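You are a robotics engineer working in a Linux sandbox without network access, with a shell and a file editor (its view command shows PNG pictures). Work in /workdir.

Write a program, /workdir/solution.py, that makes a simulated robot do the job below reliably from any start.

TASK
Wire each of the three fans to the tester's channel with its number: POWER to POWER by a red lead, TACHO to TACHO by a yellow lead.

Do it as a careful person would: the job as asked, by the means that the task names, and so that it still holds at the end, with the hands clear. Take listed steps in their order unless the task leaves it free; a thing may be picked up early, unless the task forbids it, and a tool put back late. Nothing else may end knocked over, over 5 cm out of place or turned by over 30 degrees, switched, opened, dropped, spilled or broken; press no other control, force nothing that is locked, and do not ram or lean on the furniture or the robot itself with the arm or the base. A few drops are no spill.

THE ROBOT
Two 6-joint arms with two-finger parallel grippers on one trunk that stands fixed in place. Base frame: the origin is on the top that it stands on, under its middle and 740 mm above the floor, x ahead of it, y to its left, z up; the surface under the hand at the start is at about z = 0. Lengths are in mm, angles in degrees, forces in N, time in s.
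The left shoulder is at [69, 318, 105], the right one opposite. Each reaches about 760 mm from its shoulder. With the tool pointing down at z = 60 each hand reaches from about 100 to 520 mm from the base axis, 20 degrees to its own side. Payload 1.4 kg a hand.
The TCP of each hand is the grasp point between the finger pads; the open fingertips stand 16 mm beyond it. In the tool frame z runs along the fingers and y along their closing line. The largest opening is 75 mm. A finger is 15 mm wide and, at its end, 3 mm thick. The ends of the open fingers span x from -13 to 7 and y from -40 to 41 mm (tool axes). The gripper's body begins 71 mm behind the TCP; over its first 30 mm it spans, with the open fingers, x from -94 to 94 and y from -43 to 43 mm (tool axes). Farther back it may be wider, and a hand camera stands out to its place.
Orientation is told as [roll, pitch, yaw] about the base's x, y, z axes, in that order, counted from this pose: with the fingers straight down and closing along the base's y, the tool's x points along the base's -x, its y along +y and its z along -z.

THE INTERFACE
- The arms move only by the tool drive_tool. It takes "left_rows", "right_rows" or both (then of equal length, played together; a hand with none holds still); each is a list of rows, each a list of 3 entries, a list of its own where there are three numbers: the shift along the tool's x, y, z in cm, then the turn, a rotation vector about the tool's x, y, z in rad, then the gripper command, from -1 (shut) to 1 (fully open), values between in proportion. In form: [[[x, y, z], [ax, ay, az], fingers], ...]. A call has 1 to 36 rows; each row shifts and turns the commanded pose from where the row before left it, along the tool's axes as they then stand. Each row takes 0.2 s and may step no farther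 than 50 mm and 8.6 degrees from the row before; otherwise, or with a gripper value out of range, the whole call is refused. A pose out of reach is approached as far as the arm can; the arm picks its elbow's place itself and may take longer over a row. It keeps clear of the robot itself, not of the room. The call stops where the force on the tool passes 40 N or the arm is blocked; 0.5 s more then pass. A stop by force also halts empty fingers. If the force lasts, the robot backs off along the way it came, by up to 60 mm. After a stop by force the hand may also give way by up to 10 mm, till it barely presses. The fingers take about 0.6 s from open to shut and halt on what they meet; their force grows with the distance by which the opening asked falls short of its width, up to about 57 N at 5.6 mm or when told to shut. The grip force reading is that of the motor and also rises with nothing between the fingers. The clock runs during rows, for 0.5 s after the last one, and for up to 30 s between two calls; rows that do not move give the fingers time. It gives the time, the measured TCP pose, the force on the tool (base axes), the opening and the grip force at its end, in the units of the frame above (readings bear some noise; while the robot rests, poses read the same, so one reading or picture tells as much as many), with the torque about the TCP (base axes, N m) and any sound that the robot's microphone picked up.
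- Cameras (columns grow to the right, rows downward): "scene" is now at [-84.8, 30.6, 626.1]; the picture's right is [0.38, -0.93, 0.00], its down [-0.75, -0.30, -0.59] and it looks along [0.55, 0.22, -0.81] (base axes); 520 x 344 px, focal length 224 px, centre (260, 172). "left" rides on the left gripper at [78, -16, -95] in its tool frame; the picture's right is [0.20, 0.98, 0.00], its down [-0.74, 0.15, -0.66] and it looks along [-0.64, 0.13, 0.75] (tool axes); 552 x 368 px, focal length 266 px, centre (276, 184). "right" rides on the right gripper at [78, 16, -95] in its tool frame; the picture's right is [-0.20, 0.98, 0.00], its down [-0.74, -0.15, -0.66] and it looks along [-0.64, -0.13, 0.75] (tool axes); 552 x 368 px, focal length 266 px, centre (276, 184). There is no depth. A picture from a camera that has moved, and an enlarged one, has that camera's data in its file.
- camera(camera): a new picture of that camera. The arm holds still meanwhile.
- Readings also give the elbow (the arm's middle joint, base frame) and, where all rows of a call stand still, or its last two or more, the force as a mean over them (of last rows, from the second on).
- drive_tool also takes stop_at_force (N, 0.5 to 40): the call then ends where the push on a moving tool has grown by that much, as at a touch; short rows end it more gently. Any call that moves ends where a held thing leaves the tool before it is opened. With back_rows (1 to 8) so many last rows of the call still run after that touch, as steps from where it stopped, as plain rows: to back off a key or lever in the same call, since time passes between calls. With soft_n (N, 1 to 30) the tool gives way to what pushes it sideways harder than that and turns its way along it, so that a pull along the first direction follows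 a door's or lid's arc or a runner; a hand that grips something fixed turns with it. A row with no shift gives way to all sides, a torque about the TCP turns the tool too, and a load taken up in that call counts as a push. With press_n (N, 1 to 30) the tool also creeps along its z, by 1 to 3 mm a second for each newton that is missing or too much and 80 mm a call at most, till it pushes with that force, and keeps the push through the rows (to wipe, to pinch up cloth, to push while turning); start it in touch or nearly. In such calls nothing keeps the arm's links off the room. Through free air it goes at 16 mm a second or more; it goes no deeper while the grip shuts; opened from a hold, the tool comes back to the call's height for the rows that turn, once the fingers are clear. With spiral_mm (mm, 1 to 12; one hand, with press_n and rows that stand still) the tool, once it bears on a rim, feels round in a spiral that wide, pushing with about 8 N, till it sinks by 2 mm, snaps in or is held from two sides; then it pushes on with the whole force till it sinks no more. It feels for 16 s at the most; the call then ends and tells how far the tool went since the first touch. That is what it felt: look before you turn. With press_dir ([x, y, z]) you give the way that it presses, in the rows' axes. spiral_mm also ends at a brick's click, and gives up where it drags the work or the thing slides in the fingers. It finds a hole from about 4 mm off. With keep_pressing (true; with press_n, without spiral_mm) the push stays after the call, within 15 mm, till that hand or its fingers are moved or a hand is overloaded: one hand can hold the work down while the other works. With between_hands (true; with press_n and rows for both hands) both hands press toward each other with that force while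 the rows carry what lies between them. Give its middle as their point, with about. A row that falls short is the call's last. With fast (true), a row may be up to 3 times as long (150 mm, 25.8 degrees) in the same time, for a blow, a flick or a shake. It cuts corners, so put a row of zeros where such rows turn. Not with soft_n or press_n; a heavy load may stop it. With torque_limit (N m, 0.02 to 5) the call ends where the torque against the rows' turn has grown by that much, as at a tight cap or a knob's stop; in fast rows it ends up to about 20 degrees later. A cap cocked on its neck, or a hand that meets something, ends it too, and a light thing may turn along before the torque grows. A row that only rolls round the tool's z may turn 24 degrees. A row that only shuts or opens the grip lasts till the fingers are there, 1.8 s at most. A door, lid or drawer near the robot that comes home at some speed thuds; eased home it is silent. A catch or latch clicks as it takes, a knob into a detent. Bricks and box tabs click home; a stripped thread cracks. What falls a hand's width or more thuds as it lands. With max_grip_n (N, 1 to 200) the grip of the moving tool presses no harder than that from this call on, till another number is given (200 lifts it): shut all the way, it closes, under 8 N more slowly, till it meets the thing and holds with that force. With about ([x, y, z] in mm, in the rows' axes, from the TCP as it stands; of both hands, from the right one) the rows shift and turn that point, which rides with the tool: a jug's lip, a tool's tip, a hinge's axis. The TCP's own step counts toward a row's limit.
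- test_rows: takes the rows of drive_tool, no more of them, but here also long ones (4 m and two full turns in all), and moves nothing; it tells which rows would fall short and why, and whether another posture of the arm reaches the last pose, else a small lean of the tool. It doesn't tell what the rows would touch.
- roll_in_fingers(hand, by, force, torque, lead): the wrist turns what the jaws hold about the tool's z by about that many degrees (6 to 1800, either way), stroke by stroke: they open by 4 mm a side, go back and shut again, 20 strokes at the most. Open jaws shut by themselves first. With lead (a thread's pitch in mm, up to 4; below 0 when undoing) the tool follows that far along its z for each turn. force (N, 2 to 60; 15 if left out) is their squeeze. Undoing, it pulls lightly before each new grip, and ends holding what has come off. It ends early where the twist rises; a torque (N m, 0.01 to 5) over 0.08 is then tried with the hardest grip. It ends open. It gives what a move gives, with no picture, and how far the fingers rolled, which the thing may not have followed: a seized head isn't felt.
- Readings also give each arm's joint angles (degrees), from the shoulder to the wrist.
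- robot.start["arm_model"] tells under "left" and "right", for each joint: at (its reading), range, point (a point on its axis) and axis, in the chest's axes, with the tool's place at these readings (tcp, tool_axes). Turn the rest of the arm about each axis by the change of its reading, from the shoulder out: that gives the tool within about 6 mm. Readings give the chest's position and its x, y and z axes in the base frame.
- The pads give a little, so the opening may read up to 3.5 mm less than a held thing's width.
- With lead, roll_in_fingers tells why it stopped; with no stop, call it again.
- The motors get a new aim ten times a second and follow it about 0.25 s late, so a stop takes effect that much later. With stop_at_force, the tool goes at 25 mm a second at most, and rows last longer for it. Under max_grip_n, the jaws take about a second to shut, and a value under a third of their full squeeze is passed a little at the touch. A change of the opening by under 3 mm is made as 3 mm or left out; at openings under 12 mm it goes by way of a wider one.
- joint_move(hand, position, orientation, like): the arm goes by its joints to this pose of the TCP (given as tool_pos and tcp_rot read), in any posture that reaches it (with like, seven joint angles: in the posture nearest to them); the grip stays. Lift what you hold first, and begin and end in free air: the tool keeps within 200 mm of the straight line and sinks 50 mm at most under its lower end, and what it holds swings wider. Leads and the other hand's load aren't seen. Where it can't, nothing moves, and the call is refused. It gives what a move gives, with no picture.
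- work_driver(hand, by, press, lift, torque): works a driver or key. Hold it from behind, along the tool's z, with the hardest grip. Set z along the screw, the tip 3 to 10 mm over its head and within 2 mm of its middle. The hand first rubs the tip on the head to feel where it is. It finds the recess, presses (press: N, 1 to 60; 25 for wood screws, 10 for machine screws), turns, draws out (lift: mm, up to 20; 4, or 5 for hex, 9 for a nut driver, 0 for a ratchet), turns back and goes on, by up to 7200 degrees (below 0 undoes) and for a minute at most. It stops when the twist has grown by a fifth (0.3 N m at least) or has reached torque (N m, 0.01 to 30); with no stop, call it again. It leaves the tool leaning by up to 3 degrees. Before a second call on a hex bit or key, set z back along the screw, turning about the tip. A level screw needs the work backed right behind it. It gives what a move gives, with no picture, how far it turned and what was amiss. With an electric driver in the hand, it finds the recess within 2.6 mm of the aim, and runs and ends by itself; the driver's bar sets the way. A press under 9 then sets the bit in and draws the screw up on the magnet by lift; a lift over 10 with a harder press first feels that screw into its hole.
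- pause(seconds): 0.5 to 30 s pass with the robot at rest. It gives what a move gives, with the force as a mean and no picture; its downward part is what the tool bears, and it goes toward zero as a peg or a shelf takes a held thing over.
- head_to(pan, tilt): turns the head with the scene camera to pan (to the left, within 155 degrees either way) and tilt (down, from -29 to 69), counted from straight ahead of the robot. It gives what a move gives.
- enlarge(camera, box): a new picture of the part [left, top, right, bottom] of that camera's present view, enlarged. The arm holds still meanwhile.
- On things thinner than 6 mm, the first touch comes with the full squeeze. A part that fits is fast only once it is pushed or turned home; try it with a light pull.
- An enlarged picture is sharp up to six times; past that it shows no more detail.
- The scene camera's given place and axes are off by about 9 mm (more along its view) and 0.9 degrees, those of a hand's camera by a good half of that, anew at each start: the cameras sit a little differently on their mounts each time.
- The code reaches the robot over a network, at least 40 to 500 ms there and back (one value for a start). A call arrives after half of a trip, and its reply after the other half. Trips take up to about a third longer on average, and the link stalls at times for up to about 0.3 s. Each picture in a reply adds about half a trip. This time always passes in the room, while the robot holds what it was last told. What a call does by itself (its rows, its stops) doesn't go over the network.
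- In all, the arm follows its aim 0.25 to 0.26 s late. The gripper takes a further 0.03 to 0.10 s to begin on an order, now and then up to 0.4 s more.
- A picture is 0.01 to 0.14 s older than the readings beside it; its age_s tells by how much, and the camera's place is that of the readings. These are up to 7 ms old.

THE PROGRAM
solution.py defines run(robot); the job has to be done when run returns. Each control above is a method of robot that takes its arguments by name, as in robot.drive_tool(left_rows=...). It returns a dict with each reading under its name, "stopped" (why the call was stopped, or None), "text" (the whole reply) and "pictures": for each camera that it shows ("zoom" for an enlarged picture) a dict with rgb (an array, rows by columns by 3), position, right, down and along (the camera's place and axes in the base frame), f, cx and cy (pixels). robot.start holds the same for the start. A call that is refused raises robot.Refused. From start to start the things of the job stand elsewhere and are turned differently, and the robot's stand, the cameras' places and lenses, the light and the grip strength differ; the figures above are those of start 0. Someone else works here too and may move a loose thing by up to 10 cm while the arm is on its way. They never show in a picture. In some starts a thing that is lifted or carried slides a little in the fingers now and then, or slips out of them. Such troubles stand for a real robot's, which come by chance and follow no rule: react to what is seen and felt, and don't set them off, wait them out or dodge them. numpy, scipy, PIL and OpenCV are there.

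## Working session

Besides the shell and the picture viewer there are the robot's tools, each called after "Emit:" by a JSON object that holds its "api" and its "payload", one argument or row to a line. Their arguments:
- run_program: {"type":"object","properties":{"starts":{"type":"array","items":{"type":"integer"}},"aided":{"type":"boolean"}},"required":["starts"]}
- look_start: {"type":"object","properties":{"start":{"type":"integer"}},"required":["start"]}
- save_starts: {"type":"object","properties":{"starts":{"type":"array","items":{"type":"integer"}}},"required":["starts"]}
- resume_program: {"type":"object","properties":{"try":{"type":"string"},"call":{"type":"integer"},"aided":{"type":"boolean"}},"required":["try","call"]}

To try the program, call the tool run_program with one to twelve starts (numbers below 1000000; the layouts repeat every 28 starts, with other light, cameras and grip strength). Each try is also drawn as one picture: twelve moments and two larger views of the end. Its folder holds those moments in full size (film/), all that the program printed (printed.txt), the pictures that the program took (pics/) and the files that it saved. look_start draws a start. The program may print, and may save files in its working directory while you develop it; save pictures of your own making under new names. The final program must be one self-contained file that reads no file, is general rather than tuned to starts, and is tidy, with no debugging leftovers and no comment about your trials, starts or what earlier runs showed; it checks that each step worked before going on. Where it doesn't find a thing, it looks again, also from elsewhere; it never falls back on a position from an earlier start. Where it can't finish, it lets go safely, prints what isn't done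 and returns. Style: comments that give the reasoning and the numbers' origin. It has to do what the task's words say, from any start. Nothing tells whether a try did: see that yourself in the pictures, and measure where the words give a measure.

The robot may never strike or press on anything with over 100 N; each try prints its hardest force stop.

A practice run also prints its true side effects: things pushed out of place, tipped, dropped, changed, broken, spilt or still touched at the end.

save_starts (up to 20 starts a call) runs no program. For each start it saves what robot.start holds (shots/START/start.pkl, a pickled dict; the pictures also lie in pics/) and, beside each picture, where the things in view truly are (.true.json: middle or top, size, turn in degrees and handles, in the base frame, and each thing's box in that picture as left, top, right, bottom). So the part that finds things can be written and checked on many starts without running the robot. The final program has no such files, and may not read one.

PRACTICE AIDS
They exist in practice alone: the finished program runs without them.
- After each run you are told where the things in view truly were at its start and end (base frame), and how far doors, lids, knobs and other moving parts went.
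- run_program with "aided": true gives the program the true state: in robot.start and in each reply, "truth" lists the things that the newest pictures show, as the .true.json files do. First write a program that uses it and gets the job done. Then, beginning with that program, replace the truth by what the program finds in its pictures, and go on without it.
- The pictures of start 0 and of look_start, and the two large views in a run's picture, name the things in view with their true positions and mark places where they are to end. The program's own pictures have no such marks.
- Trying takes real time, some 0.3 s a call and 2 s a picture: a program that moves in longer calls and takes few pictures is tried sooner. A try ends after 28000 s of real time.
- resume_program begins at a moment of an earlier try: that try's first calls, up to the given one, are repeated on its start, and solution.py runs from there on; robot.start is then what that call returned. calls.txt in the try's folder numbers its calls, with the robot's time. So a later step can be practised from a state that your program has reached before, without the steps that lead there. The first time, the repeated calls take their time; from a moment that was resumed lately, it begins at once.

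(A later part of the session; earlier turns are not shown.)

```bash
cd /workdir; cat dev/p5_job.py dev/spy.py dev/e20.py dev/mk.sh dev/lib.py n.sh ls.py
```

```text
def unlike_a_lead(a, b):
    """0 for two plugs that lie side by side as those of a lead that nobody has touched."""
    return abs(np.linalg.norm(a.p - b.p) - 48) / 5 + np.linalg.norm(a.axis - b.axis) * 6 + abs((a.p - b.p) @ a.axis) / 5


def pair_up(plugs):
    leads = []
    for a, b in sorted(itertools.combinations(plugs, 2), key=lambda pair: unlike_a_lead(*pair)):
        if a.colour == b.colour and unlike_a_lead(a, b) < 8 and not any(a in lead or b in lead for lead in leads):
            leads.append((a, b))
    return leads


def recognise(spares, plugs):
    """Which of the plugs belong to the spare leads? Returns the leads as they lie now, and the plugs left over."""
    def change(old, new):
        return 7 if new is None else np.linalg.norm(old.p - new.p) / 10 + 2 * np.linalg.norm(old.axis - new.axis)

    def cost(lead, pair):
        shoved = sum(map(change, lead, pair))
        moved = 3 + unlike_a_lead(*pair) + shoved / 10 if None not in pair else np.inf
        return min(shoved, moved)

    leads, rest = [], list(plugs)
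    for lead in spares:
        candidates = [plug for plug in rest if plug.colour == lead[0].colour and np.linalg.norm(plug.p - lead[0].p) < 200]
        pair = min(itertools.permutations(candidates + [None] * 2, 2), key=lambda pair: cost(lead, pair))
        leads.append(tuple(new or old for old, new in zip(lead, pair)))
        rest = [plug for plug in rest if plug not in pair]
    return leads, rest


class Job:
    def __init__(self, robot):
        self.rig = rig = Rig(robot)
        picture = robot.start["pictures"]["scene"]
        score, rig.station = find_station(View(picture, picture_pose(picture)))
        for arm in rig.arms.values():
            arm.through([arm.joints - [0, 15, 0, 0, 0, 0]])
        self.arm, other = sorted(rig.arms.values(), key=lambda arm: np.linalg.norm(arm.base))
        self.spares = []
        self.hand_over(other, self.arm)

    def hand_over(self, resting, working):
        resting.fold()
        if not working.sightings:
            working.calibrate()
            working.travel(viewpoint(working, np.array(list(JACKS.values())), np.ones(12))[0])
            working.orient(45)

    def tow(self, ends, jack, side):
        plans = {arm: plan_tow(arm, ends) for arm in self.rig.arms.values()}
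        arm = min(plans, key=lambda arm: plans[arm][0] + 15 * (arm is not self.arm))
        cost, point, axes = plans[arm]
        note("tow", arm.side, [round(min(p[0], 999)) for p in plans.values()])
        if point is None:
            raise Trouble(f"the {jack[2]} lead is out of reach")
        try:
            if arm is not self.arm:
                self.hand_over(self.arm, arm)
            take_cord(arm, jack[2], point, axes)
            draw_out(arm, self.arm, jack, side, [plug for lead in self.spares for plug in lead])
            arm.travel(Pose([30, side * 225, 45], tool_axes(heading([30, side * 225, 0] - arm.base))), 0.5)
        finally:
            arm.grip(PICK_OPENING)
            arm.go(arm.here.shifted(60 * Z))
            snapshot(arm, [60, side * 200, 30], 650)
            if arm is not self.arm:
                self.hand_over(arm, self.arm)

    def take_stock(self, side):
        points = places((-150, 110), (400, 400)) * [1, side, 1]
        own_side = lambda plugs: [plug for plug in plugs if plug.p[1] * side > 0]
        plugs = survey(self.arm, points, 1.0 * (points[:, 2] < 10), lambda plugs, views: views >= 2 and len(pair_up(own_side(plugs))) >= 3)
        self.spares = pair_up(own_side(plugs))

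    def find_loose(self, colour, side, anchor):
        """The loose plugs of the lead in work: those of its colour that no spare lead accounts for."""
        points = places((-220, -420), (420, 420))
        distance = np.linalg.norm(points[:, :2] - anchor[:2], axis=1)
        weights = (distance < 330) * np.where(points[:, 1] * side > 60, 1, 0.1) * np.where(points[:, 2] < 20, 1, 0.3) + 0.01
        loose = lambda plugs: [plug for plug in recognise(self.spares, plugs)[1] if plug.colour == colour
                               and np.linalg.norm(plug.p[:2] - anchor[:2]) < 370 and plug.p[1] * side > -170]
        rivals = any(lead[0].colour == colour for lead in self.spares)
        plugs = survey(self.arm, points, weights, lambda plugs, views: views >= (3 if rivals else 1) and loose(plugs))
        found = loose(plugs)
        self.spares = recognise(self.spares, plugs)[0]
        if not found:
            raise Trouble(f"can't find the loose end of the {colour} lead")
        return found

    def seat(self, ends, jack, side, anchor):
        arm, colour = self.arm, jack[2]
        others = [plug for lead in self.spares for plug in lead]
        plug = min(ends, key=lambda end: plan_grasp(arm, end, others)[0] + end.p[0] / 50)
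        if plan_grasp(arm, plug, others)[0] > 110 and jack[0] == "fan":
            self.tow(ends, jack, side)
            ends = self.find_loose(colour, side, anchor)
            plug = min(ends, key=lambda end: plan_grasp(arm, end, others)[0] + end.p[0] / 50)
        others += [end for end in ends if end is not plug]
        for _ in range(3):
            pick(arm, plug, others)
            if jack[0] == "fan" and 0 < pitch_of(arm.held) < 110:
                draw_out(arm, arm, jack, side, others[:2 * len(self.spares)])
            if UPRIGHT < pitch_of(arm.held) < 110:
                stand_up(arm, colour, side)
            yaw = plan_insertion(arm, jack)
            if yaw is not None:
                return insert(arm, jack, yaw)
            plug = lay_down(arm, colour, side, anchor, others)
        raise Trouble(f"no good grip on the {colour} plug")

    def let_go(self, colour, side, anchor):
        arm = self.arm
        try:
            arm.go(arm.here.shifted(30 * Z), step=8)
            if arm.held and 9 < arm.reading("width") < 22:
                lay_down(arm, colour, side, anchor, [plug for lead in self.spares for plug in lead])
        except Trouble as trouble:
            print(trouble)
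        arm.held = None
        arm.grip(PICK_OPENING)

    def wire(self, channel, colour, side):
        leads = [lead for lead in self.spares if lead[0].colour == colour]
        if not leads:
            raise Trouble(f"found no {colour} lead for fan {channel}")
        ends = min(leads, key=lambda lead: lead[0].p[0])
        self.spares.remove(ends)
        anchor = np.array([100, side * 260, 0])
        for row in ("fan", "tester"):
            jack = (row, channel, colour)
            for attempt in range(5):
                try:
                    self.seat(ends or self.find_loose(colour, side, anchor), jack, side, anchor)
                    break
                except Trouble as trouble:
                    note("TROUBLE", trouble)
                    snapshot(self.arm, [60, side * 130, 30], 650)
                    self.let_go(colour, side, anchor)
                finally:
                    ends = None
            else:
                raise Trouble(f"the {colour} lead of fan {channel} isn't plugged in")
            anchor = JACKS[jack]

    def do(self):
        for side, leads in ((1, ((2, "red"), (1, "yellow"), (1, "red"))), (-1, ((2, "yellow"), (3, "red"), (3, "yellow")))):
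            self.take_stock(side)
            for channel, colour in leads:
                self.wire(channel, colour, side)


import pickle as _pickle, time as _time
class Spy:
    "development only: logs calls and pictures"
    def __init__(s,robot):
        s._r=robot; s.start=robot.start; s.Refused=robot.Refused; s.log=[]; s.n=0; s.last=robot.start; s.lines=[]; s.rig=None
    def __getattr__(s,name):
        f=getattr(s._r,name)
        def call(**kw):
            o=f(**kw); s.n+=1
            for k,p in (o.get('pictures') or {}).items():
                jpg=cv2.imencode('.jpg',p['rgb'][...,::-1],[cv2.IMWRITE_JPEG_QUALITY,98,cv2.IMWRITE_JPEG_SAMPLING_FACTOR,cv2.IMWRITE_JPEG_SAMPLING_FACTOR_444])[1]; p={a:b for a,b in p.items() if a!='rgb'}; p.update(jpg=jpg,cam=kw.get('camera',k),truth=o.get('truth'),n=s.n,r={k:v for k,v in s.last.items() if k not in('pictures','text','arm_model','truth')})
                s.log.append(p)
            if 'left_tool_pos' in o:
                s.last=o
                h='right' if 'right_rows' in kw or kw.get('hand')=='right' else 'left'
                extra=[l for l in o['text'].split('\n') if l.split(':')[0] not in o and l.strip()]+[f'{k}={o[k]}' for k in o if k not in s.start and k!='truth' and 'allow' not in k and not k.startswith('stopped') and 'mean' not in k]
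                where=''
                if s.rig and s.rig.station: 
                    a=s.rig.arms[h]; s.rig.reply=o; H=a.here; where=f'{H.p.round(0)} yaw {heading(-H.R[:,0]):.0f} tilt {np.degrees(np.arcsin(-H.R[2,0])):.0f}'
                odd='press_n' not in kw and (extra or o['stopped'])
                (note if odd else detail)(f'{name[:5]} {h[0]} t{o["clock"]} {where} F{o[h+"_wrist_force"]} w{o[h+"_width"]}',{k:v for k,v in kw.items() if 'rows' not in k and k!='press_dir'} or '',(o['stopped'] or '')[:110],extra or '')
            return o
        return call
    def save(s):
        _pickle.dump(s.log,open('log.pkl','wb')); open('detail.txt','w').write('\n'.join(s.lines))
def detail(*a):
    SPY.lines.append(' '.join(map(str,[f'[{SPY.n}]',*[round(float(x),1) if isinstance(x,(float,np.floating)) and abs(x)>2 else x for x in a]])))
def note(*a): detail(*a); SPY.lines[-1]='*'+SPY.lines[-1]
def _keep(arm,view): SPY.log[-1].update(pose=(view.pose.p,view.pose.R),station=(arm.station().p,arm.station().R),mount=(arm.mount.p,arm.mount.R),seated=set(arm.rig.seated),held=arm.held and (arm.held.p,arm.held.R),errors=arm.errors)
_look,_orient=Arm.look,Arm.orient
def _l(arm,*a): v=_look(arm,*a); _keep(arm,v); return v
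def _o(arm,*a): v=_orient(arm,*a); _keep(arm,v[0]); detail('orient',v[1]); return v
Arm.look,Arm.orient=_l,_o
def snapshot(arm,point=None,span=250):
    "scene zoom"
    p=SPY.start['pictures']['scene']; lens=View(p,picture_pose(p))
    arm.rig.picture('scene',lens,arm.station()(arm.here.p if point is None else point),span)
_insert=insert
def insert(arm,jack,yaw):
    _insert(arm,jack,yaw); snapshot(arm,[60,JACKS[jack][1]*.7,30],650)
_init=Rig.__init__
def _i(rig,robot): _init(rig,robot); SPY.rig=rig
Rig.__init__=_i
def run(robot):
    global SPY
    SPY=Spy(robot); np.set_printoptions(suppress=True); t=_time.process_time(); job=None
    try:
        job=Job(SPY); job.do(); job.arm.travel(job.arm.target.shifted([-60,0,80])); job.arm.fold(); snapshot(job.arm,[60,0,30],650)
    except Trouble as e: note('GAVE UP',e); print('GAVE UP',e)
    finally:
        SPY.save(); print('seated',job and len(job.rig.seated),'troubles',sum('TROUBLE' in l for l in SPY.lines),'cpu',round(_time.process_time()-t))
#!/bin/sh
cd /workdir/dev; cat p[0-9]_*.py spy.py $1 > ../solution.py
import glob,pickle,time,sys
for _f in sorted(glob.glob('/workdir/dev/p[0-9]_*.py')): exec(compile(open(_f).read(),_f,'exec'))
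def note(*a): print(*a)
detail=note
class Pic(dict):
    def __missing__(s,k):
        if k!='rgb': raise KeyError(k)
        return cv2.imdecode(s['jpg'],1)[...,::-1].copy()
def log(n,s='*'):
    d=glob.glob(f'/workdir/runs/{n:03d}_start{s}')[0]
    return [Pic(p,dir=d) for p in pickle.load(open(d+'/log.pkl','rb'))]
def pic(n,s,call): return next(p for p in log(n,s) if p['n']>=call)
def view_of(p): return View(p,Pose(*p['pose']))
def tool_of(p,h=None):
    r=p['r']; h=h or p['cam']; return Pose(r[h+'_tool_pos'],Rotation.from_euler('xyz',r[h+'_tcp_rot'],degrees=True).as_matrix()@DOWN)
np.set_printoptions(suppress=True,linewidth=200)
def sheet(ims,cols,path='/workdir/view/a.png'):
    ims=list(ims)
    while len(ims)%cols: ims.append(ims[0]*0)
    cv2.imwrite(path,np.vstack([np.hstack(ims[i:i+cols]) for i in range(0,len(ims),cols)])[...,::-1])
def tile(im,text,sc):
    im=cv2.resize(np.asarray(im,'u1'),(int(552*sc),int(368*sc)),interpolation=cv2.INTER_AREA).copy(); cv2.putText(im,text,(3,14),0,.5,(0,0,0),3); cv2.putText(im,text,(3,14),0,.5,(255,255,255),1); return im
def draw_plug(im,v,pose,col=(0,255,255)):
    for sh in (BODY_SHAPE,RELIEF_SHAPE):
        cv2.polylines(im,[(cv2.convexHull(v.project(pose(sh)).astype('f4'))*16).astype('i4')],True,col,1,cv2.LINE_AA,4)
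def fake_arm(n,s,call,side=None):
    "an Arm as it was at a picture of a run"
    p=next(p for p in log(n,s) if p['n']>=call and 'station' in p)
    rig=Rig.__new__(Rig); rig.reply=p['r']; rig.seated=set(p['seated']); rig.sounds=[]
    rig.posts=np.array([[0, 0, 35, 700]] + [[*b[:2], 50, 150] for b in ARM_BASE.values()], float)
    a=Arm.__new__(Arm); a.rig=rig; a.side=side or p['cam']; a.errors=p['errors'].copy(); a.errors[6:]=0; rig.station=Pose(*p['station'])
    a.mount=Pose(*p['mount']); a.held=p['held'] and Pose(*p['held']); a.opening=30; a.aim=a.read
    q=next(q for q in log(n,s) if q['cam']==a.side and q['f']<300); a.lens=View(q,a.mount)
    return a
#!/bin/sh
# n.sh RUN START [from to] : notes, or all details in a range of calls
f=/workdir/runs/$(printf %03d $1)_start$2/detail.txt
if [ -z "$3" ]; then grep -h '^\*' $f | cut -c2-${W:-230}; else awk -F'[][]' -v a=$3 -v b=$4 '$2>=a && $2<=b' $f | cut -c1-${W:-200}; fi
# ls.py RUN  START:call,call,a-b[ START:...]  cols scale ; call "s" = all scene snapshots, "e" = last snapshot
import os; os.path.exists('/workdir/view/a.png') and os.remove('/workdir/view/a.png')
exec(open('/workdir/dev/lib.py').read())
n=int(sys.argv[1]); ims=[]; cols=int(sys.argv[-2]); sc=float(sys.argv[-1])
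for spec in sys.argv[2:-2]:
    ss,calls=spec.split(':')
    for s in ([ss] if ss else sorted(int(d.split('start')[1]) for d in glob.glob(f'/workdir/runs/{n:03d}_start*'))):
        L=log(n,s)
        for c in calls.split(','):
            if c=='s': P=[p for p in L if p['cam']=='scene']
            elif c=='e': P=[p for p in L if p['cam']=='scene'][-1:]
            elif '-' in c: a,b=map(int,c.split('-')); P=[p for p in L if a<=p['n']<=b]
            else: P=[p for p in L if p['n']>=int(c)][:1]
            ims+=[tile(p['rgb'],f"s{s} [{p['n']}]",sc) for p in P]
sheet(ims,cols); print(len(ims))
```

Emit:
{"api": "run_program", "payload": {
  "starts": [3,24],
  "aided": true
}}

```text
start 3: the program ran to its end; ended at 1471 s after 793 calls; force stops 1, the hardest at 40 N; side effects: none; picture: runs/027_start3/film.png
truly, at the start (base frame, mm): red test lead middle [216.0, 22.0, 3.0]; red plug middle [198.0, -80.0, 7.0], turned -76.0 degrees; red plug middle [246.0, -77.0, 7.0], turned -76.0 degrees; red test lead middle [371.0, -676.0, 3.0]; red plug middle [373.0, -573.0, 7.0], turned -101.0 degrees; red plug middle [420.0, -585.0, 7.0], turned -88.0 degrees; red test lead middle [587.0, -13.0, 3.0]; yellow test lead middle [237.0, -688.0, 3.0]; yellow plug middle [225.0, -584.0, 7.0], turned -95.0 degrees; yellow plug middle [273.0, -590.0, 7.0], turned -103.0 degrees; yellow test lead middle [377.0, -16.0, 3.0]; yellow plug middle [301.0, -89.0, 7.0], turned -117.0 degrees; yellow plug middle [341.0, -115.0, 7.0], turned -133.0 degrees; yellow test lead middle [505.0, -668.0, 3.0]; yellow plug middle [463.0, -571.0, 7.0], turned -78.0 degrees; yellow plug middle [510.0, -563.0, 7.0], turned -86.0 degrees
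truly, at the end (base frame, mm): red test lead middle [369.0, -252.0, 79.0]; red plug middle [417.0, -279.0, 59.0], turned -179.0 degrees; red test lead middle [380.0, -404.0, 80.0]; red plug middle [418.0, -414.0, 59.0], turned 0.0 degrees; red test lead middle [366.0, -192.0, 98.0]; red plug middle [277.0, -179.0, 59.0], turned -9.0 degrees; red plug middle [417.0, -144.0, 60.0], turned 94.0 degrees; yellow test lead middle [358.0, -352.0, 140.0]; yellow plug middle [417.0, -331.0, 57.0], turned -3.0 degrees; yellow test lead middle [374.0, -190.0, 76.0]; yellow plug middle [417.0, -196.0, 57.0], turned -167.0 degrees; yellow plug middle [277.0, -231.0, 57.0], turned -89.0 degrees; yellow test lead middle [383.0, -457.0, 80.0]; yellow plug middle [417.0, -466.0, 57.0], turned -2.0 degrees
the arm was stopped
seated 12 troubles 3 cpu 95

start 24: the program ran to its end; ended at 585 s after 319 calls; force stops 0; side effects: ri yellow1 a is still touched; picture: runs/027_start24/film.png
truly, at the start (base frame, mm): red test lead middle [217.0, 586.0, 3.0]; red plug middle [199.0, 484.0, 7.0], turned -76.0 degrees; red test lead middle [373.0, -136.0, 3.0]; red plug middle [337.0, -39.0, 7.0], turned -76.0 degrees; red plug middle [385.0, -33.0, 7.0], turned -74.0 degrees; red test lead middle [574.0, 531.0, 3.0]; red plug middle [510.0, 449.0, 7.0], turned -104.0 degrees; yellow test lead middle [220.0, -98.0, 3.0]; yellow plug middle [181.0, 0.0, 7.0], turned -80.0 degrees; yellow plug middle [229.0, 7.0, 7.0], turned -87.0 degrees; yellow test lead middle [419.0, 556.0, 3.0]; yellow plug middle [376.0, 459.0, 7.0], turned -96.0 degrees; yellow plug middle [423.0, 450.0, 7.0], turned -111.0 degrees; yellow test lead middle [590.0, -131.0, 3.0];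 yellow plug middle [553.0, -32.0, 7.0], turned 97.0 degrees; yellow plug middle [600.0, -26.0, 7.0], turned -89.0 degrees
truly, at the end (base frame, mm): red test lead middle [366.0, 262.0, 91.0]; red plug middle [417.0, 221.0, 60.0], turned 180.0 degrees; red plug middle [277.0, 221.0, 59.0], turned -1.0 degrees; red test lead middle [373.0, -136.0, 3.0]; red plug middle [337.0, -39.0, 7.0], turned -76.0 degrees; red plug middle [385.0, -33.0, 7.0], turned -74.0 degrees; red test lead middle [574.0, 531.0, 3.0]; red plug middle [510.0, 449.0, 7.0], turned -104.0 degrees; red plug middle [554.0, 429.0, 7.0], turned -104.0 degrees; yellow test lead middle [220.0, -98.0, 3.0]; yellow plug middle [181.0, 0.0, 7.0], turned -80.0 degrees; yellow plug middle [229.0, 7.0, 7.0], turned -87.0 degrees; yellow test lead middle [377.0, 439.0, 14.0]; yellow plug middle [301.0, 464.0, 28.0], turned 178.0 degrees; yellow plug middle [292.0, 469.0, 7.0], turned 29.0 degrees; yellow test lead middle [590.0, -131.0, 3.0]
GAVE UP the yellow lead of fan 1 isn't plugged in
seated 2 troubles 5 cpu 61
```

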